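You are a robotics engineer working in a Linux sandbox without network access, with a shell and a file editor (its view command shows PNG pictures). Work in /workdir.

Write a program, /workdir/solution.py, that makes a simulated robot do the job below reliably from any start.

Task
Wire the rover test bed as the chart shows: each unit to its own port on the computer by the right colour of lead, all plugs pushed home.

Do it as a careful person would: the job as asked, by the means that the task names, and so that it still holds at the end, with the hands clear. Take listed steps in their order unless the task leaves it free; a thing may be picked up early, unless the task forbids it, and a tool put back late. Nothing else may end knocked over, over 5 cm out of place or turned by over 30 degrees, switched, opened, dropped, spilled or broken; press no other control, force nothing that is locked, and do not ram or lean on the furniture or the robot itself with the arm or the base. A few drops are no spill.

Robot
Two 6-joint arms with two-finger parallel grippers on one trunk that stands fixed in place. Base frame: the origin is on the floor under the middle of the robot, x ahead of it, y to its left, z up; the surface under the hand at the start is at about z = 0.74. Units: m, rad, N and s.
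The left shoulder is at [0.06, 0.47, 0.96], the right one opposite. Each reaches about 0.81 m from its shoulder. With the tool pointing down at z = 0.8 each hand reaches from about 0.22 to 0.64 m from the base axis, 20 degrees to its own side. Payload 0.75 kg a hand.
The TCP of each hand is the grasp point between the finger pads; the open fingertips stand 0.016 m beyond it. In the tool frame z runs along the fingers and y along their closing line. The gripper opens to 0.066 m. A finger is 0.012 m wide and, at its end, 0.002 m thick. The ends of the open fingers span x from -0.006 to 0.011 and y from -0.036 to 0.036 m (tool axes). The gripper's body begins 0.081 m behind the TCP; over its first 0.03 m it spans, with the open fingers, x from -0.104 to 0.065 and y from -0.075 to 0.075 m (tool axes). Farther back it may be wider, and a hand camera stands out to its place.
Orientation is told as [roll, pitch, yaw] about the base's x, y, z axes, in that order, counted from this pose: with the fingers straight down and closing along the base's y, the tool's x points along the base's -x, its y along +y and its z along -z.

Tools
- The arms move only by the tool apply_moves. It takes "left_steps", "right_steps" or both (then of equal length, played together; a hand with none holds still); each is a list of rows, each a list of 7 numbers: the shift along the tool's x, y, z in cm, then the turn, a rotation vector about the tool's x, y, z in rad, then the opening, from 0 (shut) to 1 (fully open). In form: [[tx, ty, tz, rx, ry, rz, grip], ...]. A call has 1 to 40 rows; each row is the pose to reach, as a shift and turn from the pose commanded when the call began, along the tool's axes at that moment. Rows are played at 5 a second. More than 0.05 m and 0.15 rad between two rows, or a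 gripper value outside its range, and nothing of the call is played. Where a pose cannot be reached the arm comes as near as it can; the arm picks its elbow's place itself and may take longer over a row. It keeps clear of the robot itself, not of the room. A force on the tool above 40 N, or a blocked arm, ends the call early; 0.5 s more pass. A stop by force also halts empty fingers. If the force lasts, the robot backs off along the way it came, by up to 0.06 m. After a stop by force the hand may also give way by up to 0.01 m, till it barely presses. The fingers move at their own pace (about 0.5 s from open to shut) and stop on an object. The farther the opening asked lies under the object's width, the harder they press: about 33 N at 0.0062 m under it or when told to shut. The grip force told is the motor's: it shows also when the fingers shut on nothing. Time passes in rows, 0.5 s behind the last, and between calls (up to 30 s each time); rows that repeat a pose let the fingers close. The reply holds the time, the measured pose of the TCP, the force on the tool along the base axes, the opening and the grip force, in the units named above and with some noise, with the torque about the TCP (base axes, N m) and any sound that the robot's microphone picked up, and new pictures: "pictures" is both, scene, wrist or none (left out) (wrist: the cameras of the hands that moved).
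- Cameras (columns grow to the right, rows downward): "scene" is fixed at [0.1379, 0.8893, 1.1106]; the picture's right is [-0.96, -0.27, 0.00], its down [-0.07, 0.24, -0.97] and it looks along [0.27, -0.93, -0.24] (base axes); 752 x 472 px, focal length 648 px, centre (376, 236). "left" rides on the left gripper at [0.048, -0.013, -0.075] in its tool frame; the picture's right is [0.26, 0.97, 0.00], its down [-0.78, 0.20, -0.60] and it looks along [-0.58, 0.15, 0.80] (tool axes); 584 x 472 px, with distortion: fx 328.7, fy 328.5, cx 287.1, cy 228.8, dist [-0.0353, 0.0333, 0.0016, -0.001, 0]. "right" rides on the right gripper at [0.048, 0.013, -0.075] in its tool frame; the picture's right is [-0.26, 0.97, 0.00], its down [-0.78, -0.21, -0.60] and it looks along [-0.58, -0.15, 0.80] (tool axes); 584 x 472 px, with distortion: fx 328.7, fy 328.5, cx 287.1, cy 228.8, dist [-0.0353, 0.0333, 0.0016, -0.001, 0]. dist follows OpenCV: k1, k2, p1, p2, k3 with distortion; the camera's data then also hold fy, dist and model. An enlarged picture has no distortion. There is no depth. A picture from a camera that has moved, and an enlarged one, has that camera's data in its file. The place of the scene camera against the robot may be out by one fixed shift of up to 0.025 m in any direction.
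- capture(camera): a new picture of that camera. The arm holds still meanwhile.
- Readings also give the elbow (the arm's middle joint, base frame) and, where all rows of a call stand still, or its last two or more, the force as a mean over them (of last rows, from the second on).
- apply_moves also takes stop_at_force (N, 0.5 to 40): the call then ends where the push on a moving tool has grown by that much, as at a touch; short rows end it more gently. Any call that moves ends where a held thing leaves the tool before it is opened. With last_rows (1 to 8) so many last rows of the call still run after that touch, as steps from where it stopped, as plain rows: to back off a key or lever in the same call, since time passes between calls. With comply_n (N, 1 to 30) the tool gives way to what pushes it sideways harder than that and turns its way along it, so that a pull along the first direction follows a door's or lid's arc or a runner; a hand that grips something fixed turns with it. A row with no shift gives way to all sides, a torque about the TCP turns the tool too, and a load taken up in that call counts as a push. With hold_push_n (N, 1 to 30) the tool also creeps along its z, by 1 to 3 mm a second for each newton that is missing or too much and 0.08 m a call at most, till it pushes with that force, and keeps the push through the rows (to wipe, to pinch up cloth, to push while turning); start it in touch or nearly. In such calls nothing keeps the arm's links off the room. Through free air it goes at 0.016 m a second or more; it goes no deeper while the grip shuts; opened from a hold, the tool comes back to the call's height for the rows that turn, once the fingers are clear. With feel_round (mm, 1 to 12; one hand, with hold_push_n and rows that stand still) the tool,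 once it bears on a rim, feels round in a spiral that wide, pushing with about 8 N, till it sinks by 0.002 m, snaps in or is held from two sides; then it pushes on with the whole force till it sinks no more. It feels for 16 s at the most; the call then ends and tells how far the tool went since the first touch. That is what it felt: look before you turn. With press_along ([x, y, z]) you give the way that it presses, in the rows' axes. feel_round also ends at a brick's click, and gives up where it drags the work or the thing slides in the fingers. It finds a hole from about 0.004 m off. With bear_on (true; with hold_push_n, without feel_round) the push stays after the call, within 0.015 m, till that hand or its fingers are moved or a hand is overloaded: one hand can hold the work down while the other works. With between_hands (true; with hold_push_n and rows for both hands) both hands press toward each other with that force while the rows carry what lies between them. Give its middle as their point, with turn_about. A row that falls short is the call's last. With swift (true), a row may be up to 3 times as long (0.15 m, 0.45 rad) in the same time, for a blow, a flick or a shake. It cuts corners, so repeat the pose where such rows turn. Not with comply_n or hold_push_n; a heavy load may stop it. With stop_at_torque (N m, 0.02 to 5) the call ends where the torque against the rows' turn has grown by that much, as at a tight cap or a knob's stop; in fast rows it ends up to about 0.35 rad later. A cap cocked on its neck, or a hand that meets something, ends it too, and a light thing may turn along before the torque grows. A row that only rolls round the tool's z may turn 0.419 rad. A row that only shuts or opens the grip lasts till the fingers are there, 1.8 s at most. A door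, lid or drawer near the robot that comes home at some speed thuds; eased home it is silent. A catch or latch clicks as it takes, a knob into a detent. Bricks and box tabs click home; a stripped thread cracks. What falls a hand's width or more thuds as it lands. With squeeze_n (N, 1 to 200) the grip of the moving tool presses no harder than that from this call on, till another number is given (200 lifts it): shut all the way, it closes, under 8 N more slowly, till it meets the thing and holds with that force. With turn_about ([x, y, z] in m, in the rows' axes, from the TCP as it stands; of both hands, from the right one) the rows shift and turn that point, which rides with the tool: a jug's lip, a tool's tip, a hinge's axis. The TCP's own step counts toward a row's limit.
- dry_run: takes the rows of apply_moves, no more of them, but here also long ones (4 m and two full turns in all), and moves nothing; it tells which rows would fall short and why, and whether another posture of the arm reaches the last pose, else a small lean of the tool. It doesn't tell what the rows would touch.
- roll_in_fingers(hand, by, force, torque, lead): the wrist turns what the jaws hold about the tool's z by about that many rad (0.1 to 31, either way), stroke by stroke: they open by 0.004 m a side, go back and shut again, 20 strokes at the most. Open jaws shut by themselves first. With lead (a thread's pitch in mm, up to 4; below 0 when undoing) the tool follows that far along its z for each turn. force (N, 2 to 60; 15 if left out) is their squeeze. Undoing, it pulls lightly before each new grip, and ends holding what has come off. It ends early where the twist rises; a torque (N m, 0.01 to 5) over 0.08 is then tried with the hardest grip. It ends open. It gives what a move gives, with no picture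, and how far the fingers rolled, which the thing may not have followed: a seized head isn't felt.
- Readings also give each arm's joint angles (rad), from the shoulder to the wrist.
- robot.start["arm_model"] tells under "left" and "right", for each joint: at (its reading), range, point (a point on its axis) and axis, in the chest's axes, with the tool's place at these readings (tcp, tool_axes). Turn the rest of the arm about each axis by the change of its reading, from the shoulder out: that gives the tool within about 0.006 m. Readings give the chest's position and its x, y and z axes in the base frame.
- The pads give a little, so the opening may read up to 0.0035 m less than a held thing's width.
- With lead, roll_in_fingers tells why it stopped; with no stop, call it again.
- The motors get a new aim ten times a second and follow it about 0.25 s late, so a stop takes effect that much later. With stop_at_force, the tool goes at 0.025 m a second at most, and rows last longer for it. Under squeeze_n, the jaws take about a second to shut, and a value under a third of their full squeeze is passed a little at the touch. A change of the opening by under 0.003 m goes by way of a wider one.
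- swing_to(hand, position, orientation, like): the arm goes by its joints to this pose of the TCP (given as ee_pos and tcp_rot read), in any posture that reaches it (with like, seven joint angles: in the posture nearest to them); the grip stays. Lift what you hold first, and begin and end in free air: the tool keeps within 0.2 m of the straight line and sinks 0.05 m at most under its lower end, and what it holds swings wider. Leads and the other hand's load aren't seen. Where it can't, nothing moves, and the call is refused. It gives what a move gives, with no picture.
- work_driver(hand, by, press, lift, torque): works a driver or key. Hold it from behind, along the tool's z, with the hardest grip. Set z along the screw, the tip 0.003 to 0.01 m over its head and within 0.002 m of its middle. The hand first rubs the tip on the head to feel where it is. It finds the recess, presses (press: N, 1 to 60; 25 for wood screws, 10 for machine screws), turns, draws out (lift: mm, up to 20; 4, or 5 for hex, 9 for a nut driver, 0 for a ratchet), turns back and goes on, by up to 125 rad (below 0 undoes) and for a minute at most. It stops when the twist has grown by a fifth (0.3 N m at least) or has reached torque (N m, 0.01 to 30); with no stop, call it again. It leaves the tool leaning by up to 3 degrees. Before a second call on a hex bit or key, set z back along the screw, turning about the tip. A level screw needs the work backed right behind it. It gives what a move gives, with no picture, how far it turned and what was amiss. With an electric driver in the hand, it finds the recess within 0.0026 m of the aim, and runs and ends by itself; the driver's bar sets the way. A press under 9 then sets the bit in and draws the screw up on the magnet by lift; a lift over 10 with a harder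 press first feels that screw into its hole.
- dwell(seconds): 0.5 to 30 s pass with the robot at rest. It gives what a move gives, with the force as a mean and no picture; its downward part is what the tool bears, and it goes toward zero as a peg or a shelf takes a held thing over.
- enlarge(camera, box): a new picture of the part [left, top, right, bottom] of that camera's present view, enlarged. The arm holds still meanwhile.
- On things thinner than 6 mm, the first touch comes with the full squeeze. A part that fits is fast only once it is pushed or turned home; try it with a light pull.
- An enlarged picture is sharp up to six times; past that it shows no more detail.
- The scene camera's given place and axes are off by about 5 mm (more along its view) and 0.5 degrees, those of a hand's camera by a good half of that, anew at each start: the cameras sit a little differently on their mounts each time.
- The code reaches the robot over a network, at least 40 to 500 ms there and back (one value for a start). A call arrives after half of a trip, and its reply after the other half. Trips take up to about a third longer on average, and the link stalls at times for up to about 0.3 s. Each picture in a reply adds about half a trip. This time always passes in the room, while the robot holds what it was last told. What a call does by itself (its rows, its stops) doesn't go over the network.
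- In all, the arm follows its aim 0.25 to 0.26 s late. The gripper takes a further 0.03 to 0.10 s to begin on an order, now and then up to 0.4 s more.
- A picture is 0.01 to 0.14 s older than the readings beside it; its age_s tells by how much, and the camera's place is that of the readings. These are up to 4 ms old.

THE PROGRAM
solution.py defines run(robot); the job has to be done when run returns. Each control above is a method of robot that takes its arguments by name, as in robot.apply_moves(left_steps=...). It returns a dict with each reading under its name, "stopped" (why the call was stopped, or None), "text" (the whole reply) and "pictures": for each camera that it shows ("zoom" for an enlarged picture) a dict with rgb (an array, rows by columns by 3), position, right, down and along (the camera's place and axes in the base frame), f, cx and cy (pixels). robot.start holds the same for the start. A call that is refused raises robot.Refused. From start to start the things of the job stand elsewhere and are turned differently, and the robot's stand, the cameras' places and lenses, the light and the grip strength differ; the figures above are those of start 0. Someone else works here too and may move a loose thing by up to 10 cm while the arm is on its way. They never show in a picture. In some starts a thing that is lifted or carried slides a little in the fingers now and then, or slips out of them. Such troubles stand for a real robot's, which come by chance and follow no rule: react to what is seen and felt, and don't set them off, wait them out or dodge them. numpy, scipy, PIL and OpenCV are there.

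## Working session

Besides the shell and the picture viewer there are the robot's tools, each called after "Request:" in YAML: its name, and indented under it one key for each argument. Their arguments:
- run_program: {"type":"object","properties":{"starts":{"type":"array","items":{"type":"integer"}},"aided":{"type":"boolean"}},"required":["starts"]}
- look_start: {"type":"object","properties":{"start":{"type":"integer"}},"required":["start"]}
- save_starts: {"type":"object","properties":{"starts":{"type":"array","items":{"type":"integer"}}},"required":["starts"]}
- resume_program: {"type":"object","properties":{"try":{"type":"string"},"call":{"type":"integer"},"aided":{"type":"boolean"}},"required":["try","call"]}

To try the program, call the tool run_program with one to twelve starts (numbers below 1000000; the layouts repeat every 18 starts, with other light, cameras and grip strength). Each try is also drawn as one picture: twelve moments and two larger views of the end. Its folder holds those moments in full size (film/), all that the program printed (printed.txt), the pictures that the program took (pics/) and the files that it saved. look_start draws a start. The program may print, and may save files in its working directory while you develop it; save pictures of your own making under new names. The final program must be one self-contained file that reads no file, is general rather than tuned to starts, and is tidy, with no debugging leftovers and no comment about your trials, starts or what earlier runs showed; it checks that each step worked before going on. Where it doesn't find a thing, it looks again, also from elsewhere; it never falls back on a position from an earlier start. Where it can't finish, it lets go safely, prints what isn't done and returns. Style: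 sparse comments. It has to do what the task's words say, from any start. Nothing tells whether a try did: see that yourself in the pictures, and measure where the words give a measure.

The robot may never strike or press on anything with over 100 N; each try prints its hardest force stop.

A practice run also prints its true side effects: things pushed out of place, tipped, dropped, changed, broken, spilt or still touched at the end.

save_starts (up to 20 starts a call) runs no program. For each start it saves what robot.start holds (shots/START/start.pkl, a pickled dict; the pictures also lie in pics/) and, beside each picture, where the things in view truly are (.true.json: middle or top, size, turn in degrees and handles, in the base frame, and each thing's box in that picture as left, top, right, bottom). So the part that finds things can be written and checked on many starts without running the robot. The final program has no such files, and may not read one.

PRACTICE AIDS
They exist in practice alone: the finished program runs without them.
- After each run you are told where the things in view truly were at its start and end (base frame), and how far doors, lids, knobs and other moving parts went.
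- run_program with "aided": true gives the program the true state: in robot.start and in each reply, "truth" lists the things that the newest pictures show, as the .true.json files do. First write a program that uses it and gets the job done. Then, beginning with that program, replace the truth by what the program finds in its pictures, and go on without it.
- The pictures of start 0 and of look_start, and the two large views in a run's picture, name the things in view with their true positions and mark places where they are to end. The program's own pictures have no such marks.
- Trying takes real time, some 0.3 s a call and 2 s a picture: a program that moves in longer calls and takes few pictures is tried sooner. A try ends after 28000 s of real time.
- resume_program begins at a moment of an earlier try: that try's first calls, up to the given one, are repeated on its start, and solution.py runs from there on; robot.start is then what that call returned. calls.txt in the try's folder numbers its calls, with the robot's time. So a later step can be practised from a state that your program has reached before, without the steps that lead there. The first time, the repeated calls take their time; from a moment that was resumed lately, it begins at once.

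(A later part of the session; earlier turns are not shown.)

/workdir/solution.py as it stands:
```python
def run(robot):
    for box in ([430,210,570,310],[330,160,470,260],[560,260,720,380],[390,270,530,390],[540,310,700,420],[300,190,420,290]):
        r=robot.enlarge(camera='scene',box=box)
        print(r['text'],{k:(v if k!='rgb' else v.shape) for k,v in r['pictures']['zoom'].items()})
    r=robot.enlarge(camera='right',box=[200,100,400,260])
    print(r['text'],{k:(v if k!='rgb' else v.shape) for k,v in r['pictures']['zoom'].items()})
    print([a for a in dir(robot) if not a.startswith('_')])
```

Request:
run_program:
  starts: [12]
  aided: true

```text
start 12: the program ran to its end; ended at 3 s after 7 calls; force stops 0; side effects: none; picture: runs/002_start12/film.png
truly, at the start (base frame, m): blue lead middle [0.286, 0.058, 0.743]; blue plug middle [0.407, 0.052, 0.747], turned -125.0 degrees; blue plug middle [0.332, -0.054, 0.747], turned -125.0 degrees; red lead middle [0.349, 0.38, 0.743]; red plug middle [0.461, 0.422, 0.747], turned -102.0 degrees; red plug middle [0.434, 0.295, 0.747], turned -102.0 degrees; green lead middle [0.343, -0.132, 0.743]; green plug middle [0.459, -0.087, 0.747], turned -105.0 degrees; green plug middle [0.424, -0.213, 0.747], turned -105.0 degrees; yellow lead middle [0.259, 0.174, 0.744]; yellow plug middle [0.35, 0.253, 0.747], turned -80.0 degrees; yellow plug middle [0.368, 0.123, 0.747], turned -84.0 degrees
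truly, at the end (base frame, m): blue lead middle [0.286, 0.058, 0.743]; blue plug middle [0.407, 0.052, 0.747], turned -125.0 degrees; blue plug middle [0.332, -0.054, 0.747], turned -125.0 degrees; red lead middle [0.349, 0.38, 0.743]; red plug middle [0.461, 0.422, 0.747], turned -102.0 degrees; red plug middle [0.434, 0.295, 0.747], turned -102.0 degrees; green lead middle [0.343, -0.132, 0.743]; green plug middle [0.459, -0.087, 0.747], turned -105.0 degrees; green plug middle [0.424, -0.213, 0.747], turned -105.0 degrees; yellow lead middle [0.259, 0.174, 0.744]; yellow plug middle [0.35, 0.253, 0.747], turned -80.0 degrees; yellow plug middle [0.368, 0.123, 0.747], turned -84.0 degrees
4.72 times; it has an f, cx and cy of its own {'position': array([-0.2401, -0.4214,  1.2847]), 'right': array([ 0.7139, -0.7003,  0.    ]), 'down': array([-0.3287, -0.3351, -0.883 ]), 'along': array([ 0.6183,  0.6303, -0.4694]), 'f': 3060.5, 'cx': -209.3, 'cy': 122.7, 'age_s': 0.048, 'rgb': (472, 752, 3)}
4.72 times; it has an f, cx and cy of its own {'position': array([-0.2401, -0.4214,  1.2847]), 'right': array([ 0.7139, -0.7003,  0.    ]), 'down': array([-0.3287, -0.3351, -0.883 ]), 'along': array([ 0.6183,  0.6303, -0.4694]), 'f': 3060.5, 'cx': 262.7, 'cy': 358.7, 'age_s': 0.043, 'rgb': (472, 752, 3)}
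3.93 times; it has an f, cx and cy of its own {'position': array([-0.2401, -0.4214,  1.2847]), 'right': array([ 0.7139, -0.7003,  0.    ]), 'down': array([-0.3287, -0.3351, -0.883 ]), 'along': array([ 0.6183,  0.6303, -0.4694]), 'f': 2550.4, 'cx': -662.4, 'cy': -94.4, 'age_s': 0.048, 'rgb': (472, 752, 3)}
3.93 times; it has an f, cx and cy of its own {'position': array([-0.2401, -0.4214,  1.2847]), 'right': array([ 0.7139, -0.7003,  0.    ]), 'down': array([-0.3287, -0.3351, -0.883 ]), 'along': array([ 0.6183,  0.6303, -0.4694]), 'f': 2550.4, 'cx': 45.6, 'cy': -133.7, 'age_s': 0.079, 'rgb': (472, 752, 3)}
4.29 times; it has an f, cx and cy of its own {'position': array([-0.2401, -0.4214,  1.2847]), 'right': array([ 0.7139, -0.7003,  0.    ]), 'down': array([-0.3287, -0.3351, -0.883 ]), 'along': array([ 0.6183,  0.6303, -0.4694]), 'f': 2782.2, 'cx': -671.0, 'cy': -317.5, 'age_s': 0.1, 'rgb': (472, 752, 3)}
4.72 times; it has an f, cx and cy of its own {'position': array([-0.2401, -0.4214,  1.2847]), 'right': array([ 0.7139, -0.7003,  0.    ]), 'down': array([-0.3287, -0.3351, -0.883 ]), 'along': array([ 0.6183,  0.6303, -0.4694]), 'f': 3060.5, 'cx': 451.5, 'cy': 217.1, 'age_s': 0.065, 'rgb': (472, 752, 3)}
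2.90 times; it has an f, cx and cy of its own {'position': array([ 0.3016, -0.0308,  1.0621]), 'right': array([ 0.248 ,  0.9685, -0.0227]), 'down': array([ 0.7866, -0.1876,  0.5883]), 'along': array([ 0.5655, -0.1638, -0.8083]), 'f': 952.0, 'cx': 253.6, 'cy': 380.7, 'age_s': 0.024, 'rgb': (475, 584, 3)}
['Refused', 'start']
```

```bash
cd /workdir; ls -R runs | head -60; cat runs/002_start12/calls.txt; cat > dev/m.py <<'E'
import sys,cv2,numpy as np
def mont(fs,out,nc=3,sc=1.0,rot=False):
    ims=[cv2.imread(f) if isinstance(f,str) else f for f in fs]
    if rot: ims=[np.ascontiguousarray(i[::-1,::-1]) for i in ims]
    ims=[cv2.resize(i,None,fx=sc,fy=sc,interpolation=cv2.INTER_AREA) for i in ims]
    h=max(i.shape[0] for i in ims);w=max(i.shape[1] for i in ims)
    nr=-(-len(ims)//nc)
    M=np.zeros((nr*h,nc*w,3),np.uint8)
    for k,i in enumerate(ims):
        M[k//nc*h:k//nc*h+i.shape[0],k%nc*w:k%nc*w+i.shape[1]]=i
        if isinstance(fs[k],str): cv2.putText(M,fs[k].split('/')[-1][:-4],(k%nc*w+4,k//nc*h+14),0,.45,(255,0,255),1)
    cv2.imwrite(out,M)
if __name__=='__main__':
    a=sys.argv[1:]
    rot=a[0]=='-r'
    if rot:a=a[1:]
    mont(a[2:],'view/m.png',int(a[0]),float(a[1]),rot)
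E
python3 dev/m.py 2 0.9 runs/002_start12/pics/00[1-6]*zoom*.png; grep -h -o '{"name": "wiring[^}]*}' shots/2/pics/*.true.json
```

```text
runs:
002_start12

runs/002_start12:
calls.txt
film
film.png
pics
printed.txt
solution.py

runs/002_start12/film:
00_0s.png
01_0s.png
02_0s.png
03_0s.png
04_0s.png
05_0s.png
06_3s.png
07_3s.png
08_3s.png
09_3s.png
10_3s.png
11_3s.png

runs/002_start12/pics:
000_left.json
000_left.png
000_right.json
000_right.png
000_scene.json
000_scene.png
001_zoom.json
001_zoom.png
002_zoom.json
002_zoom.png
003_zoom.json
003_zoom.png
004_zoom.json
004_zoom.png
005_zoom.json
005_zoom.png
006_zoom.json
006_zoom.png
007_zoom.json
007_zoom.png
1 0.2 s enlarge
2 0.6 s enlarge
3 1.1 s enlarge
4 1.5 s enlarge
5 1.9 s enlarge
6 2.4 s enlarge
7 2.8 s enlarge
{"name": "wiring chart", "centre": [0.737, -0.012, 0.873], "size": [0.42, 0.193, 0.265], "yaw": -84.0, "tilt": 0, "foot_top_z": [0.74, 1.005], "box": [-24, 282, 301, 482]}
{"name": "wiring chart", "centre": [0.737, -0.012, 0.873], "size": [0.42, 0.193, 0.265], "yaw": -84.0, "tilt": 0, "foot_top_z": [0.74, 1.005], "box": [269, 272, 594, 481]}
{"name": "wiring chart", "centre": [0.737, -0.012, 0.873], "size": [0.42, 0.193, 0.265], "yaw": -84.0, "tilt": 0, "foot_top_z": [0.74, 1.005], "box": [471, 135, 652, 311]}
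```

View /workdir/view/m.png

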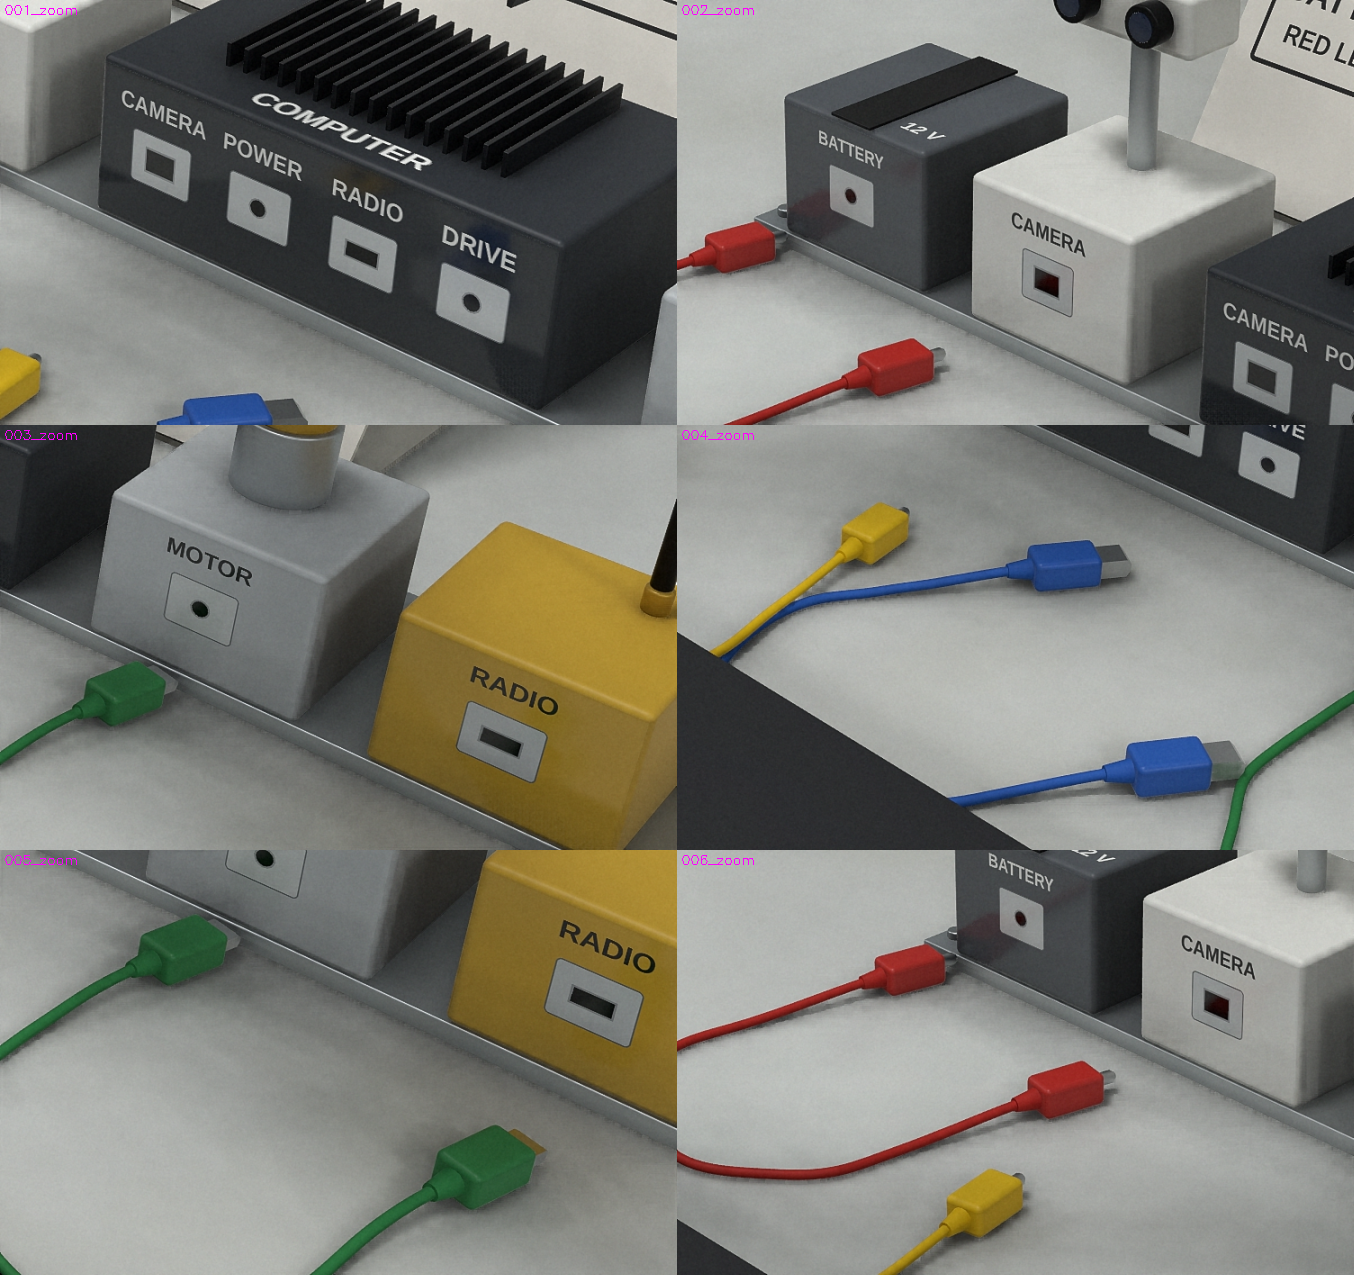

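```bash
cd /workdir; cat > dev/lib0.py <<'E'
import numpy as np, cv2, pickle, time, os
from scipy.spatial.transform import Rotation as Rot
R0=np.diag([-1.,1,-1])
def rot(r,p,y): return Rot.from_euler('xyz',[r,p,y]).as_matrix()@R0
def rv(R): return Rot.from_matrix(R).as_rotvec()
def ex(v): return Rot.from_rotvec(v).as_matrix()
LOG=[]
class Arm:
    def __init__(s,robot,side):
        s.robot=robot;s.side=side;s.r=robot.start;s.g=1.
        s.cp,s.cR=s.pose()
    def pose(s):
        return np.array(s.r[s.side+'_ee_pos']),rot(*s.r[s.side+'_tcp_rot'])
    def rows(s,poses,pictures='none',**k):
        rows=[list(100*s.cR.T@(p-s.cp))+list(rv(s.cR.T@R))+[s.g] for p,R in poses]
        s.r=s.robot.apply_moves(**{s.side+'_steps':[[float(x) for x in r] for r in rows]},pictures=pictures,**k)
        s.cp,s.cR=poses[-1]
        LOG.append(dict(side=s.side,cp=s.cp,cR=s.cR,poses=poses,r={k:v for k,v in s.r.items() if k!='pictures'}))
        if s.r['stopped']: print('STOP',s.r['stopped'])
        return s.r
    def go(s,p,R=None,g=None,step=.03,hold=1,**k):
        p=np.array(p,float)
        if R is None:R=s.cR
        if g is not None:s.g=g
        w=rv(s.cR.T@R)
        n=int(max(1,np.ceil(np.linalg.norm(p-s.cp)/step),np.ceil(np.linalg.norm(w)/.12)))
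        return s.rows([(s.cp+(p-s.cp)*t,s.cR@ex(w*t)) for t in list(np.arange(1,n+1)/n)+[1]*hold],**k)
    def show(s,t=''):
        p,R=s.pose()
        print(t,'t',s.r['time'],'cmd',np.round(s.cp*1e3,1),'err',np.round((p-s.cp)*1e3,1),np.round(np.degrees(rv(R@s.cR.T)),1),'F',s.r[s.side+'_contact_force'],'q',s.r[s.side+'_joint angles'],s.r[s.side+'_grip_width'])
def save(): pickle.dump(LOG,open('log.pkl','wb'))
E
cat dev/lib0.py > solution.py; cat >> solution.py <<'E'
def run(robot):
    print(os.getcwd())
    a=Arm(robot,'left')
    d=np.radians
    r=a.go([.36,.2,.92],rot(0,0,0),pictures='both');a.show();print(r['text']);print(r.keys())
    a.go([.40,.2,.85],rot(0,d(-25),0),pictures='both');a.show()
    a.go([.43,.1,.81],rot(0,d(-25),0),g=.4,pictures='both');a.show()
    a.go([.44,.05,.785],rot(0,d(-25),0),g=.25,pictures='both');a.show()
    print(robot.dry_run(left_steps=[[0,0,-3,0,0,0,1],[0,-70,0,0,0,0,1]]))
    p0=a.cp.copy()
    for ax in range(3):
        for v in [2,4,6,8,10,8,6,4,2,0,-2,-4,-6,-4,-2,0]:
            p=p0.copy();p[ax]+=v/1e3*(-1 if ax==0 else 1)
            a.go(p,pictures='wrist');a.show(f'{ax} {v}')
    r=robot.dwell(seconds=5);a.r=r;a.show()
    save()
E
```

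```text
(no output)
```

Request:
run_program:
  starts: [0]
  aided: true

```text
start 0: the program ran to its end; ended at 61 s after 54 calls; force stops 0; side effects: none; picture: runs/003_start0/film.png
truly, at the start (base frame, m): blue lead middle [0.254, -0.024, 0.746]; blue plug middle [0.343, 0.059, 0.747], turned -80.0 degrees; blue plug middle [0.367, -0.069, 0.747], turned -79.0 degrees; red lead middle [0.314, 0.267, 0.743]; red plug middle [0.426, 0.31, 0.747], turned -102.0 degrees; red plug middle [0.399, 0.183, 0.747], turned -102.0 degrees; green lead middle [0.324, -0.081, 0.743]; green plug middle [0.431, -0.028, 0.747], turned -97.0 degrees; green plug middle [0.416, -0.157, 0.747], turned -97.0 degrees; yellow lead middle [0.261, 0.072, 0.743]; yellow plug middle [0.358, 0.142, 0.747], turned -87.0 degrees; yellow plug middle [0.364, 0.012, 0.747], turned -87.0 degrees
truly, at the end (base frame, m): blue lead middle [0.254, -0.024, 0.746]; blue plug middle [0.343, 0.059, 0.747], turned -80.0 degrees; blue plug middle [0.367, -0.069, 0.747], turned -79.0 degrees; red lead middle [0.314, 0.267, 0.743]; red plug middle [0.426, 0.31, 0.747], turned -102.0 degrees; red plug middle [0.399, 0.183, 0.747], turned -102.0 degrees; green lead middle [0.324, -0.081, 0.743]; green plug middle [0.431, -0.028, 0.747], turned -97.0 degrees; green plug middle [0.416, -0.157, 0.747], turned -97.0 degrees; yellow lead middle [0.261, 0.072, 0.743]; yellow plug middle [0.358, 0.142, 0.747], turned -87.0 degrees; yellow plug middle [0.364, 0.012, 0.747], turned -87.0 degrees; wiring chart middle [0.733, 0.111, 0.873], turned -93.0 degrees
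.826, 1.26] 0.0172
2 2 t 39.9 cmd [440.  50. 787.] err [ 0.5  0.7 -6.9] [0.5 0.2 0.1] F [2.9, -5.0, -1.5] q [0.956, 0.824, 0.0, 1.304, -0.492, 0.826, 1.26] 0.0172
2 4 t 40.9 cmd [440.  50. 789.] err [ 0.2  1.6 -9. ] [0.7 0.3 0.2] F [3.4, -4.5, -2.6] q [0.956, 0.824, 0.0, 1.304, -0.492, 0.829, 1.26] 0.0172
2 6 t 41.9 cmd [440.  50. 791.] err [ -0.1   2.2 -11.2] [1.  0.4 0.2] F [3.2, -6.0, -3.0] q [0.956, 0.824, 0.0, 1.306, -0.492, 0.833, 1.258] 0.0172
2 8 t 42.9 cmd [440.  50. 793.] err [ -0.6   3.1 -13. ] [1.2 0.5 0.2] F [3.7, -4.2, -2.7] q [0.956, 0.824, 0.0, 1.306, -0.49, 0.838, 1.255] 0.0172
2 10 t 43.9 cmd [440.  50. 795.] err [ -0.9   3.1 -13.6] [1.3 0.5 0.2] F [2.5, -4.9, -4.4] q [0.956, 0.82, 0.0, 1.306, -0.489, 0.841, 1.253] 0.0172
2 8 t 44.9 cmd [440.  50. 793.] err [ -0.9   3.1 -11.4] [1.2 0.5 0.2] F [2.5, -5.4, -2.1] q [0.956, 0.82, 0.0, 1.306, -0.489, 0.841, 1.253] 0.0172
2 6 t 45.9 cmd [440.  50. 791.] err [-0.7  2.6 -9.2] [1.1 0.5 0.1] F [2.6, -4.8, -1.4] q [0.956, 0.819, 0.0, 1.306, -0.489, 0.838, 1.253] 0.0172
2 4 t 46.9 cmd [440.  50. 789.] err [-0.2  2.  -6.8] [0.9 0.4 0. ] F [1.7, -3.4, -1.8] q [0.956, 0.819, 0.0, 1.306, -0.49, 0.833, 1.253] 0.0172
2 2 t 47.9 cmd [440.  50. 787.] err [ 0.3  1.3 -5.1] [ 0.7  0.2 -0.2] F [2.7, -2.4, 0.5] q [0.956, 0.819, 0.0, 1.306, -0.492, 0.829, 1.253] 0.0172
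2 0 t 48.9 cmd [440.  50. 785.] err [ 0.5  1.  -3. ] [ 0.6  0.2 -0.1] F [0.3, -1.5, 0.5] q [0.956, 0.819, 0.0, 1.307, -0.492, 0.827, 1.255] 0.0172
2 -2 t 49.9 cmd [440.  50. 783.] err [ 0.7  0.5 -0.7] [ 0.6  0.1 -0.1] F [-2.0, 1.0, 1.0] q [0.956, 0.819, 0.0, 1.307, -0.494, 0.824, 1.257] 0.0172
2 -4 t 50.9 cmd [440.  50. 781.] err [ 1.5 -0.4  1.4] [ 0.3 -0.1 -0.2] F [-0.1, -0.1, 1.1] q [0.956, 0.819, 0.0, 1.307, -0.496, 0.819, 1.258] 0.0172
2 -6 t 51.9 cmd [440.  50. 779.] err [ 1.8 -0.9  3.4] [ 0.1 -0.2 -0.1] F [0.3, 1.3, 1.7] q [0.956, 0.819, 0.0, 1.307, -0.497, 0.815, 1.264] 0.0172
2 -4 t 52.9 cmd [440.  50. 781.] err [ 1.7 -0.5  1.2] [ 0.2 -0.2 -0. ] F [-1.9, 2.7, 1.9] q [0.956, 0.82, 0.0, 1.307, -0.497, 0.817, 1.264] 0.0172
2 -2 t 53.9 cmd [440.  50. 783.] err [ 1.6  0.  -1. ] [ 0.3 -0.1  0. ] F [0.6, -0.6, 0.2] q [0.956, 0.82, 0.0, 1.307, -0.497, 0.82, 1.264] 0.0172
2 0 t 54.9 cmd [440.  50. 785.] err [ 1.   1.1 -3.2] [0.5 0.  0.2] F [-1.1, 0.1, 0.6] q [0.956, 0.82, 0.0, 1.307, -0.497, 0.824, 1.264] 0.0172
 t 60.5 cmd [440.  50. 785.] err [ 1.   1.1 -3.2] [0.5 0.  0.2] F [0.0, 0.7, -0.5] q [0.956, 0.82, 0.0, 1.307, -0.496, 0.826, 1.264] 0.0172
```

```bash
cd /workdir; head -58 runs/003_start0/printed.txt | cut -c1-900; R=runs/003_start0/pics; python3 dev/m.py -r 2 1 $R/00[1-4]_left.png; cp view/m.png view/m2.png; python3 dev/m.py 2 1 $R/00[34]_scene.png
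```

```text
/workdir/runs/003_start0
 t 2.2 cmd [360. 200. 920.] err [ 2.4 -0.4  4.1] [-0.2 -0.2  0.2] F [0.2, 1.4, 2.1] q [0.73, 0.234, 0.0, 1.728, 0.002, 1.176, 0.731] 0.0659
time: 2.2
left_ee_pos: [0.3624, 0.1996, 0.9241]
left_tcp_rot: [-0.004, -0.003, 0.003]
left_contact_force: [0.2, 1.4, 2.1]
left_wrist_torque: [0.02, 0.07, -0.05]
left_grip_width: 0.0659
left_finger_force: 0.0
left_joint angles: [0.73, 0.234, 0.0, 1.728, 0.002, 1.176, 0.731]
left_elbow: [0.1552, 0.3848, 1.2379]
right_ee_pos: [0.2869, -0.0242, 1.0326]
right_tcp_rot: [-0.021, 0.011, 0.007]
right_contact_force: [0.5, -0.5, 0.0]
right_wrist_torque: [0.01, 0.03, -0.01]
right_grip_width: 0.0659
right_finger_force: 0.2
right_joint angles: [1.1, 0.555, 0.0, 0.852, 0.002, 1.758, 1.093]
right_elbow: [0.1552, -0.2842, 1.183]
left joints allow a turn about the tool's z of: [3.665, -2.269]
chest position: [0.0001, -0.0, 0.9601]
chest axes: [[1.0, 0.0, 0.0], [0.0, 1.0, 0.0], [0.0, 0.0, 1.0]]
dict_keys(['stopped', 'text', 'time', 'left_ee_pos', 'left_tcp_rot', 'left_contact_force', 'left_wrist_torque', 'left_grip_width', 'left_finger_force', 'left_joint angles', 'left_elbow', 'right_ee_pos', 'right_tcp_rot', 'right_contact_force', 'right_wrist_torque', 'right_grip_width', 'right_finger_force', 'right_joint angles', 'right_elbow', "left joints allow a turn about the tool's z of", 'chest position', 'chest axes', 'truth', 'pictures'])
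 t 3.8 cmd [400. 200. 850.] err [3.8 0.3 4.9] [-0.1 -0.3  0.2] F [0.6, 0.4, 1.8] q [0.806, 0.297, 0.0, 1.977, -0.553, 0.627, 1.223] 0.0659
 t 5.5 cmd [430. 100. 810.] err [ 1.3  3.9 -0.4] [ 0.5 -0.1  0.1] F [-3.0, 4.8, 1.1] q [0.909, 0.628, 0.0, 1.576, -0.529, 0.737, 1.267] 0.0261
 t 6.7 cmd [440.  50. 785.] err [ 1.1  3.9 -0.3] [0.6 0.  0.4] F [-4.0, 5.5, 1.8] q [0.955, 0.81, 0.0, 1.316, -0.497, 0.827, 1.265] 0.0172
{'stopped': None, 'text': 'left hand would fall short: row 2 (row 2: the arm would meet the other arm; short by 0.635 m and 0.0 rad; no clear posture reaches the last pose from here)', 'left hand would fall short': 'row 2 (row 2: the arm would meet the other arm; short by 0.635 m and 0.0 rad; no clear posture reaches the last pose from here)', 'truth': [{'name': 'blue lead', 'centre': [0.254, -0.024, 0.746], 'corners': [[0.214, 0.017, 0.746], [0.22, -0.069, 0.746], [0.343, -0.074, 0.747], [0.32, 0.054, 0.747]], 'top_z': 0.747}, {'name': 'blue plug', 'centre': [0.343, 0.059, 0.747], 'size': [0.017, 0.014, 0.051], 'yaw': -80.0, 'tilt': 90, 'foot_top_z': [0.74, 0.754]}, {'name': 'blue plug', 'centre': [0.367, -0.069, 0.747], 'size': [0.017, 0.014, 0.051], 'yaw': -79.0, 'tilt': 90, 'foot_top_z': [0.74, 0.754]}, {'name': 'red lead', 'centre': [0.314, 0.267, 0.743], 'corners': [[0.266, 0.233, 
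0 2 t 7.8 cmd [438.  50. 785.] err [ 3.1  3.1 -0.2] [ 0.4 -0.1  0.4] F [-1.3, 0.0, 1.3] q [0.955, 0.81, 0.0, 1.316, -0.497, 0.824, 1.265] 0.0172
0 4 t 8.8 cmd [436.  50. 785.] err [ 4.7  1.9 -0.3] [ 0.3 -0.1  0.2] F [1.4, -1.8, 0.4] q [0.956, 0.81, 0.0, 1.316, -0.497, 0.822, 1.265] 0.0172
0 6 t 9.8 cmd [434.  50. 785.] err [ 4.3  1.9 -2.1] [0.5 0.  0.2] F [2.8, -3.3, -0.5] q [0.96, 0.81, 0.0, 1.323, -0.499, 0.82, 1.271] 0.0172
0 8 t 10.8 cmd [432.  50. 785.] err [ 3.8  3.3 -4.4] [0.6 0.2 0.3] F [2.6, -4.5, -0.4] q [0.962, 0.81, 0.0, 1.332, -0.501, 0.817, 1.276] 0.0172
0 10 t 11.8 cmd [430.  50. 785.] err [ 3.5  3.2 -5.7] [0.7 0.2 0.2] F [3.8, -4.0, -0.8] q [0.965, 0.81, 0.0, 1.337, -0.503, 0.817, 1.281] 0.0172
0 8 t 12.8 cmd [432.  50. 785.] err [ 1.4  3.3 -5.7] [0.7 0.3 0.2] F [-0.7, 1.5, -0.4] q [0.965, 0.81, 0.0, 1.337, -0.503, 0.817, 1.281] 0.0172
0 6 t 13.8 cmd [434.  50. 785.] err [-0.5  3.2 -5.6] [0.7 0.2 0.2] F [-2.2, 1.8, -0.9] q [0.965, 0.81, 0.0, 1.337, -0.503, 0.817, 1.281] 0.0172
0 4 t 14.8 cmd [436.  50. 785.] err [-1.4  1.6 -3.7] [0.6 0.1 0. ] F [-3.4, 3.0, 0.7] q [0.965, 0.81, 0.0, 1.328, -0.501, 0.82, 1.276] 0.0172
0 2 t 15.8 cmd [438.  50. 785.] err [-2.7  0.6 -2.6] [ 0.5  0.1 -0.2] F [-3.7, 4.6, 0.8] q [0.965, 0.81, 0.0, 1.326, -0.499, 0.822, 1.271] 0.0172
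0 0 t 16.9 cmd [440.  50. 785.] err [-1.6  0.4 -0.1] [ 0.4 -0.1 -0. ] F [-4.1, 6.3, 1.1] q [0.962, 0.81, 0.0, 1.316, -0.497, 0.824, 1.264] 0.0172
0 -2 t 17.9 cmd [442.  50. 785.] err [-1.7  0.2 -0.4] [ 0.4 -0.1 -0. ] F [-4.8, 5.7, 1.9] q [0.958, 0.813, 0.0, 1.309, -0.496, 0.826, 1.258] 0.0172
0 -4 t 18.9 cmd [444.  50. 785.] err [-2.2  0.2  0.4] [ 0.4 -0.1 -0.1] F [-4.0, 4.9, 1.2] q [0.956, 0.815, 0.0, 1.304, -0.494, 0.829, 1.255] 0.0172
0 -6 t 19.9 cmd [446.  50. 785.] err [-2.3  0.   0. ] [ 0.4 -0.1 -0.1] F [-4.9, 5.7, 1.1] q [0.953, 0.819, 0.0, 1.297, -0.49, 0.831, 1.248] 0.0172
0 -4 t 20.9 cmd [444.  50. 785.] err [-0.2 -0.1  0. ] [ 0.4 -0.1 -0.1] F [-3.1, 3.1, 2.0] q [0.953, 0.819, 0.0, 1.295, -0.49, 0.831, 1.248] 0.0172
0 -2 t 21.9 cmd [442.  50. 785.] err [ 1.9 -0.3 -0.1] [ 0.4 -0.1 -0.1] F [2.9, -1.8, 0.5] q [0.953, 0.819, 0.0, 1.295, -0.49, 0.829, 1.248] 0.0172
0 0 t 22.9 cmd [440.  50. 785.] err [ 2.8  1.  -1.4] [0.5 0.  0.1] F [1.9, -3.5, 0.0] q [0.953, 0.82, 0.0, 1.3, -0.492, 0.829, 1.253] 0.0172
1 2 t 23.9 cmd [440.  52. 785.] err [ 1.7  0.7 -3.8] [0.6 0.2 0. ] F [2.8, -4.4, -0.4] q [0.953, 0.819, 0.0, 1.311, -0.494, 0.822, 1.255] 0.0172
1 4 t 24.9 cmd [440.  54. 785.] err [-0.5  1.4 -7.6] [ 1.   0.4 -0.1] F [3.6, -4.8, -2.0] q [0.953, 0.819, 0.0, 1.323, -0.496, 0.817, 1.257] 0.0172
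1 6 t 25.9 cmd [440.  56. 785.] err [-1.4  0.6 -9.8] [ 1.1  0.5 -0.3] F [4.4, -6.8, -3.8] q [0.953, 0.819, 0.0, 1.332, -0.497, 0.81, 1.257] 0.0172
1 8 t 26.9 cmd [440.  58. 785.] err [ -2.8   0.9 -12.4] [ 1.3  0.7 -0.4] F [3.7, -6.8, -2.8] q [0.951, 0.819, 0.0, 1.342, -0.499, 0.805, 1.258] 0.0172
1 10 t 27.9 cmd [440.  60. 785.] err [ -3.    0.5 -12.4] [ 1.3  0.7 -0.3] F [4.7, -6.6, -3.6] q [0.951, 0.813, 0.0, 1.351, -0.501, 0.801, 1.26] 0.0172
1 8 t 28.9 cmd [440.  58. 785.] err [ -2.7   3.1 -12.3] [ 1.4  0.7 -0.3] F [1.5, -2.2, -3.5] q [0.949, 0.813, 0.0, 1.351, -0.501, 0.803, 1.26] 0.0172
1 6 t 29.9 cmd [440.  56. 785.] err [ -1.8   4.5 -10.5] [ 1.4  0.6 -0.2] F [-0.8, 1.7, -1.3] q [0.949, 0.813, 0.0, 1.346, -0.501, 0.808, 1.26] 0.0172
1 4 t 30.9 cmd [440.  54. 785.] err [ 0.   4.1 -7.1] [1.  0.4 0.1] F [-2.0, 2.1, -0.7] q [0.949, 0.813, 0.0, 1.333, -0.499, 0.815, 1.26] 0.0172
1 2 t 31.9 cmd [440.  52. 785.] err [ 1.5  4.1 -4.5] [0.8 0.2 0.3] F [-2.2, 4.3, 0.1] q [0.951, 0.813, 0.0, 1.325, -0.497, 0.819, 1.26] 0.0172
1 0 t 32.9 cmd [440.  50. 785.] err [ 2.2  5.  -2.7] [0.7 0.1 0.3] F [-3.9, 4.6, 1.1] q [0.951, 0.813, 0.0, 1.318, -0.497, 0.824, 1.26] 0.0172
1 -2 t 33.9 cmd [440.  48. 785.] err [3.1 4.5 0.1] [ 0.5 -0.1  0.5] F [-4.8, 6.7, 1.7] q [0.953, 0.813, 0.0, 1.306, -0.496, 0.829, 1.26] 0.0172
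1 -4 t 34.9 cmd [440.  46. 785.] err [3.  4.5 0.2] [ 0.5 -0.1  0.5] F [-4.3, 6.7, 1.3] q [0.955, 0.819, 0.0, 1.295, -0.492, 0.836, 1.26] 0.0172
1 -6 t 35.9 cmd [440.  44. 785.] err [ 2.8  4.6 -0.1] [ 0.4 -0.1  0.5] F [-4.5, 6.3, 1.1] q [0.956, 0.824, 0.0, 1.286, -0.492, 0.84, 1.26] 0.0172
1 -4 t 36.9 cmd [440.  46. 785.] err [ 2.8  2.4 -0.1] [ 0.4 -0.1  0.5] F [-2.5, 1.8, 2.3] q [0.956, 0.824, 0.0, 1.286, -0.492, 0.84, 1.26] 0.0172
1 -2 t 37.9 cmd [440.  48. 785.] err [ 2.1  0.7 -1.9] [0.4 0.  0.4] F [0.6, -2.3, 0.8] q [0.956, 0.824, 0.0, 1.292, -0.492, 0.833, 1.26] 0.0172
```

View /workdir/view/m2.png

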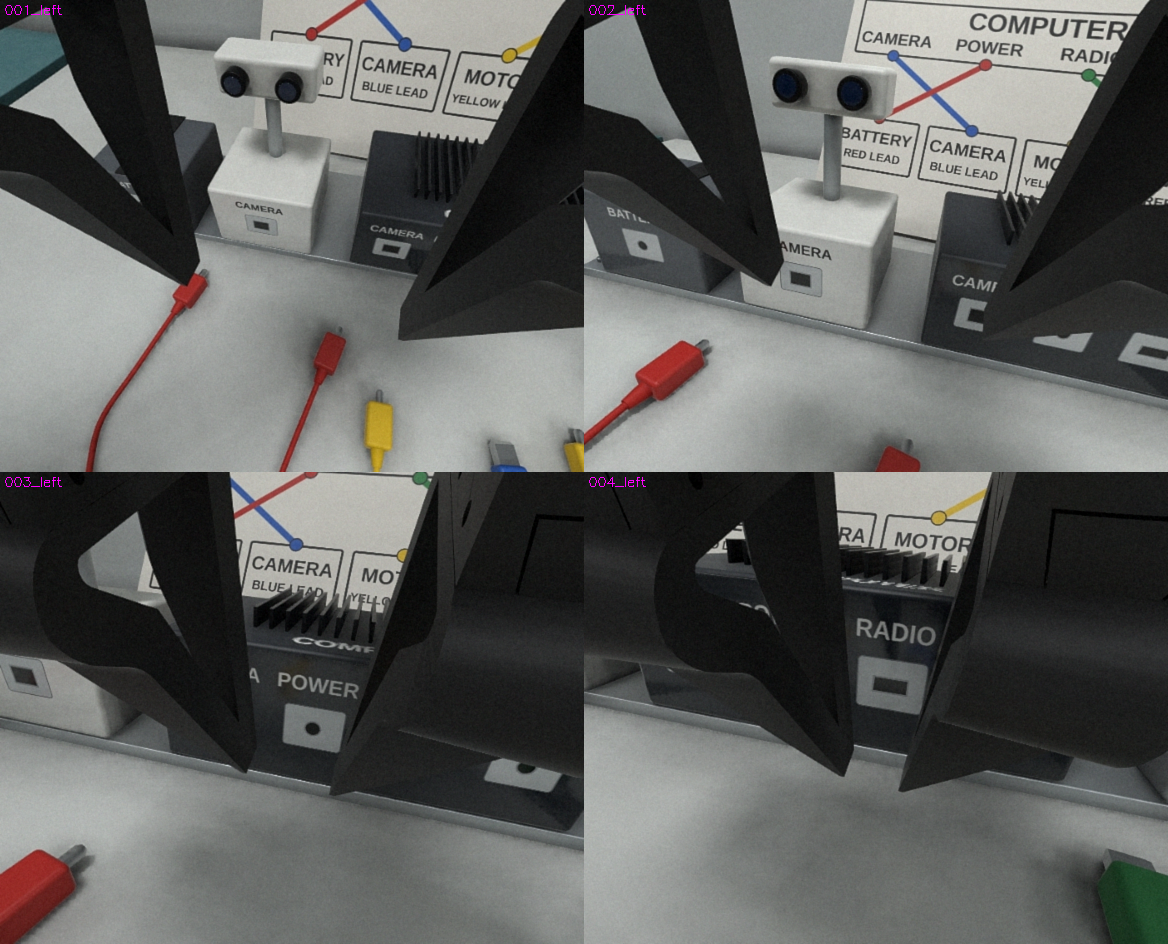

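View /workdir/view/m.png

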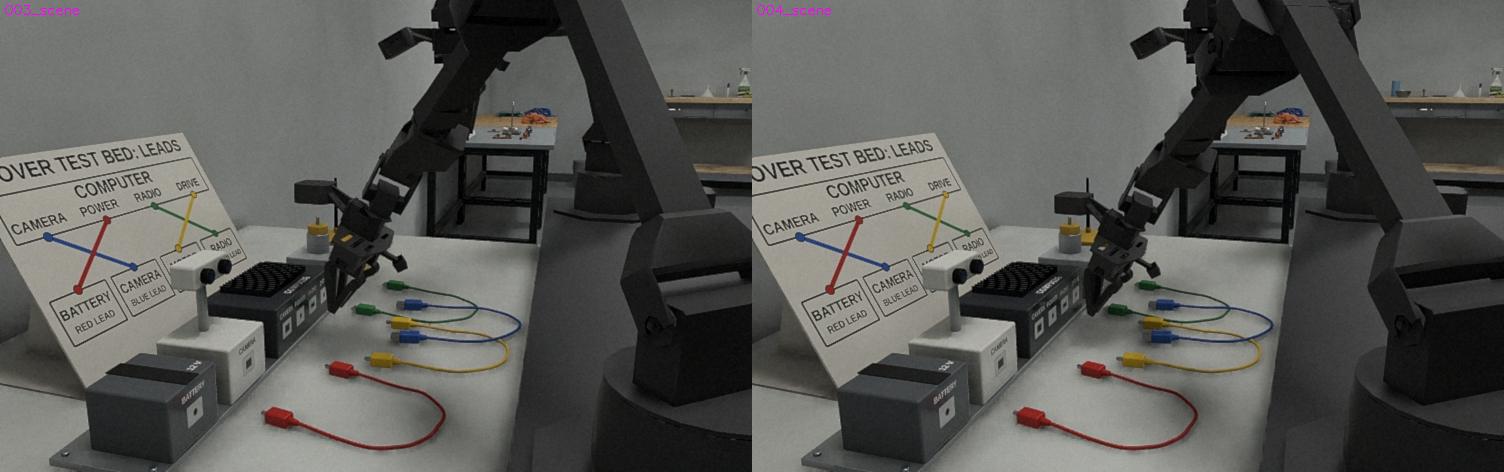

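```bash
cd /workdir; cat > dev/kin.py <<'E'
class Chain:
    def __init__(s,model,chest):
        J=[0,1,3,4,5,6]
        s.at=np.array(model['at'])[J]; s.pt=np.array(model['point'])[J]+chest
        s.ax=np.array(model['axis'])[J]; s.ax/=np.linalg.norm(s.ax,axis=1)[:,None]
        s.p=np.array(model['tcp'])+chest; s.R=Rot.from_matrix(np.array(model['tool_axes']).T).as_matrix()
        s.range=np.array(model['range'])[J]
    def fk(s,q):
        R=np.eye(3);t=np.zeros(3);A=[];P=[]
        for i in range(6):
            A.append(R@s.ax[i]);P.append(R@s.pt[i]+t)
            Ri=cv2.Rodrigues(s.ax[i]*(q[i]-s.at[i]))[0]
            t=t+R@(s.pt[i]-Ri@s.pt[i]);R=R@Ri
        p=R@s.p+t;A=np.array(A)
        return p,R@s.R,np.vstack([np.cross(A,p-np.array(P)).T,A.T])
    def ik(s,p,R,q):
        q=np.array(q,float)
        for _ in range(30):
            pp,RR,J=s.fk(q);e=np.r_[p-pp,rv(R@RR.T)]
            if np.abs(e).max()<1e-7:break
            q+=np.linalg.solve(J.T@J+1e-7*np.eye(6),J.T@e)
        return q
E
cat dev/lib0.py dev/kin.py > dev/L.py; cat > dev/an1.py <<'E'
from L import *
import sys
np.set_printoptions(precision=1,suppress=True,linewidth=200)
st=pickle.load(open('shots/0/start.pkl','rb'))
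C=Chain(st['arm_model']['left'],np.array([0,0,.96]))
L=pickle.load(open('runs/003_start0/log.pkl','rb'))
pq=None
for l in L:
    r=l['r'];q=np.array(r['left_joint angles'])[[0,1,3,4,5,6]]
    qm=C.ik(np.array(r['left_ee_pos']),rot(*r['left_tcp_rot']),q)
    qc=C.ik(l['cp'],l['cR'],q)
    print((qm-q)*1e3,(qc-qm)*1e3,'' if pq is None else (qm-pq)*1e3);pq=qm
E
python3 dev/an1.py
```

```text
[-1.1 -0.7  0.3 -0.3 -0.4 -0.4] [ 3.7  2.  12.  -1.  -9.   1.1] 
[ 0.7 -0.2  0.3 -0.8 -0.6  1.7] [ 5.9  5.3 10.7 -4.  -9.5  9. ] [  77.8   63.5  249.  -555.5 -549.1  494.1]
[-0.4 -0.7  0.3  0.5 -0.1  1.1] [ 4.7  2.1 -6.3  7.5 -1.7 -0.9] [ 101.9  330.6 -401.    25.3  110.4   43.4]
[-1.1 -0.9  1.2  0.2  0.2 -0.6] [ 3.5  1.  -3.2  5.  -8.5 -3.7] [  45.3  181.7 -259.1   31.7   90.4   -3.7]
[-0.5 -1.2  2.1 -1.3 -1.   2.2] [ 6.  -2.2  3.1  4.3 -6.1 -0.8] [ 0.7 -0.3  0.9 -1.5 -4.2  2.7]
[-0.1 -0.2  0.3 -0.1 -0.6  0.5] [ 7.9 -6.8 11.9  0.9 -6.4  6.4] [ 1.4  1.1 -1.7  1.2 -1.6 -1.7]
[-0.2  0.9 -2.5  0.2  2.  -0.7] [  7.1 -11.4  14.7   0.5  -8.8   7.3] [ 4.   1.1  4.2 -1.7  0.6  4.8]
[ 0.1 -0.5 -0.5  0.3  1.2  0.9] [  8.1 -13.4  10.6   0.3  -6.7   6.2] [ 2.2 -1.4 11.  -1.9 -3.8  6.7]
[ 1.2 -1.1  0.9 -1.4 -1.1  2.4] [  7.3 -16.2  11.    1.9  -6.1   5.3] [ 4.1 -0.6  6.4 -3.7 -2.3  6.5]
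[ 0.6 -1.2  0.5  1.6 -0.3 -0.4] [  4.6 -12.6   4.6   1.1  -5.2   2.5] [-0.5 -0.1 -0.4  3.   0.8 -2.7]
[ 1.2 -1.3  0.9 -1.3 -0.9  2.2] [ 0.8 -9.1 -2.7  6.  -2.8 -5.7] [ 0.5 -0.1  0.4 -2.9 -0.7  2.6]
[ 1.  -1.1  2.6 -1.4 -1.4  0.7] [-2.3 -5.9 -2.4  6.3 -3.5 -4.7] [-0.1  0.2 -7.4  1.8  2.5 -6.6]
[ 0.4 -0.9 -0.1 -0.2 -2.5 -0.5] [-4.9 -2.5 -4.7  5.2 -2.7 -4.1] [-0.6  0.2 -4.7  3.2  1.  -6.2]
[-0.8 -0.9  1.  -0.9 -0.5  2.4] [-3.9  1.  -3.   6.1 -4.8 -5.6] [-4.2 -0.  -8.9  1.3  3.9 -4.1]
[ 0.4  0.5  0.2 -0.  -0.7  3.3] [-4.2  0.2 -2.4  6.3 -4.6 -6.2] [-2.8  4.5 -7.8  1.9  1.8 -5. ]
[-0.2 -0.7  0.7  0.5 -2.2 -0.8] [-4.8  3.  -5.1  6.  -4.2 -4.7] [-2.6  0.7 -4.6  2.5  1.6 -7.2]
[ 0.1 -0.  -0.3 -1.7 -2.5  1.3] [-5.2  2.  -4.6  6.3 -3.9 -5.4] [-2.8  4.7 -7.9  1.9  1.7 -4.9]
[ 0.   0.4  0.9 -1.5 -2.1  1. ] [-2.  -2.1  3.7  3.9 -6.3  0.6] [-0.   0.4 -0.9  0.2  0.4 -0.3]
[ 0.1  1.3 -0.5 -1.3  0.4  0.7] [ 1.1 -6.6 12.3  1.6 -8.7  6.4] [ 0.1  0.9 -1.4  0.2  0.5 -0.3]
[ 0.5 -0.5  0.5 -0.4 -0.3  1.4] [ 3.8 -9.4 13.5  0.5 -9.9  6.3] [ 0.4 -0.8  6.1 -1.1 -0.7  5.7]
[-0.1  0.2 -1.4  1.   1.3 -0.5] [  2.2 -14.1  14.6  -0.7  -9.9   7.2] [-0.6 -0.3  9.  -0.6 -5.4  0.1]
[ 0.3  0.   0.7 -0.2  0.1  0.3] [ -0.5 -18.9  10.5   0.6  -9.1   5.4] [ 0.4 -0.2 14.1 -3.2 -6.2  2.8]
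[-0.1  0.3 -0.8 -0.3  1.  -0.3] [ -2.4 -24.1  12.9  -0.2  -8.3   6.9] [-0.4  0.3  7.6 -1.1 -6.1 -0.6]
[ 1.1 -1.3  1.8 -0.1 -1.5  0.3] [ -3.8 -27.5  10.1  -0.3  -6.1   6.3] [-0.8 -1.5 12.6 -1.8 -7.5  1.5]
[-0.2  0.9  0.6 -0.  -0.7  1.6] [ -4.8 -28.5  12.1  -0.2  -8.1   3.9] [-1.3 -3.8  7.8 -1.9 -3.2  3.3]
[ 1.   0.6  1.  -0.6 -1.5  0.4] [ -1.7 -23.3   2.    2.3  -4.1   4.2] [-0.8 -0.4  0.4 -0.6  1.2 -1.2]
[ 1.   0.1  0.4 -0.8 -1.   0.2] [  0.6 -17.9  -2.3   4.3  -4.3   3.4] [-0.  -0.5 -5.6 -0.1  5.5 -0.1]
[ 0.7 -0.1  1.1  0.9 -2.  -0.4] [  3.1 -12.8   0.1   2.4  -5.1   3.1] [ -0.2  -0.2 -12.3   3.7   6.1  -0.7]
[-0.5  1.3 -2.8 -1.2  1.5  1.4] [ 4.6 -9.2  1.9  4.5 -7.2  0.4] [  0.8   1.4 -11.9  -0.2   7.5   1.8]
[-0.   0.9 -1.5 -0.7  0.3  1.1] [ 6.4 -3.8 -2.5  5.8 -5.6 -0.4] [ 0.4 -0.4 -5.7  0.5  3.8 -0.2]
[-0.4  1.5 -0.7  0.1  1.7  2.2] [ 7.   0.7 -1.5  5.9 -6.5 -2.5] [  1.6   0.6 -11.2   1.8   6.4   1.1]
[-0.   0.3  0.4 -2.1  0.2  1.3] [ 6.8  1.1 -1.9  5.9 -6.6 -2.6] [ 2.4  4.7 -9.9  1.8  5.5 -0.9]
[ 1.  -0.7  2.4 -0.3 -2.3  0.9] [ 7.   2.2 -5.4  6.  -2.5 -3.3] [ 2.   4.1 -7.   1.8  1.5 -0.4]
[ 1.2 -0.2  1.3 -0.1 -1.8  0.8] [ 4.6 -3.5  6.1  4.  -8.6 -2.1] [ 0.2  0.5 -1.   0.2  0.6 -0.1]
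[ 1.3  1.3 -1.3  0.5  1.2  1.2] [  2.3 -10.1  13.1   1.5 -10.1  -1.5] [ 0.1  1.5  3.3  0.7 -4.   0.4]
[ 0.9  0.3 -0.9 -0.7 -0.6  0.2] [  0.4 -14.2  10.9   0.9  -6.7   0.5] [-0.4 -1.  12.4 -1.2 -8.8 -1. ]
[ 0.9 -0.2  0.5 -1.1 -1.4  0.8] [  0.5 -17.5   9.4   3.   -2.3  -2.6] [-0.1 -0.5  1.4 -0.4 -0.8  0.5]
[ 0.6 -0.4  0.7 -0.1 -0.1 -0.1] [  0.7 -21.1   8.9   3.8  -3.1  -4.3] [-0.2 -0.3  0.3  1.   4.3 -0.9]
[ 0.7  0.2 -2.2  1.   0.4 -1.7] [  0.6 -25.4   9.6   4.4  -4.1  -3.3] [ 0.1  0.6 -1.   1.1  4.6 -3.6]
[ 0.9 -1.6  0.3 -1.5 -1.8  0.2] [  0.4 -27.4   6.7   6.6  -3.3  -4.8] [ 0.2 -1.8  2.5 -0.4  2.7 -1.1]
[ 1.6 -0.3  0.3 -1.8 -1.2  1.5] [ -0.3 -28.4   6.4   7.7  -3.3  -6.6] [ 0.7 -2.7  0.   0.6  3.6 -0.7]
[ 1.4 -1.2  1.3 -1.4 -2.4  1.1] [ -0.1 -23.8   5.7   5.5  -5.7  -3.6] [-0.2 -0.9  1.   0.4 -1.1 -0.4]
[ 1.2 -0.   0.1 -0.1 -0.4 -0.3] [  0.1 -20.2   7.3   2.5  -8.2   0.4] [-0.2  0.2 -1.2  1.3 -1.1 -1.4]
[ 1.  -0.3 -0.4 -0.1  1.6 -0.1] [  0.4 -16.2   8.    1.7  -8.9   2.7] [-0.2 -0.2 -0.5 -1.  -2.9  0.2]
[ 0.8  0.   1.2 -0.7 -1.6  0.3] [  0.6 -12.7   6.7   2.6  -5.2   4.8] [-0.2  0.3  1.6 -2.6 -7.3  0.4]
[ 0.5  0.3 -0.9  0.2 -0.1 -1. ] [ 0.8 -9.2  7.9 -0.  -8.1  6.7] [-0.2  0.3 -1.1  0.9 -0.5  0.7]
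[ 1.1  0.6 -1.9  0.2  2.2 -1.3] [  0.2  -5.6   9.    0.1 -10.9   7.6] [ 0.6  0.2 -0.9 -1.9 -0.7  1.6]
[ 0.5  1.  -2.1  0.6  1.   0.2] [ 0.8 -2.2  9.3  0.1 -8.2  7.7] [-0.6  0.4 -0.3 -1.7 -6.2  2.5]
[ 0.8  1.6 -2.7 -0.4  2.8 -1.5] [ 0.5  1.1  9.9  0.2 -9.5  6. ] [ 0.3  0.6 -0.6 -1.9 -2.2  4.3]
[ 1.   0.8 -2.3 -1.5  2.3 -0.4] [ 0.4 -3.   9.5  3.1 -7.5  2.3] [ 0.2  0.2  0.4 -1.1  1.5  1.1]
[ 0.2  0.5 -1.7  0.7  0.2 -2.5] [ 1.1 -6.6  8.9  2.7 -5.   1.8] [-0.8 -0.2  0.6  2.2  0.9 -2. ]
[ 0.4 -0.4  0.2  1.   0.2 -1.3] [ 1.  -9.5  6.8  4.2 -5.4 -2. ] [ 0.1 -0.9  2.   0.3  3.9  1.2]
```

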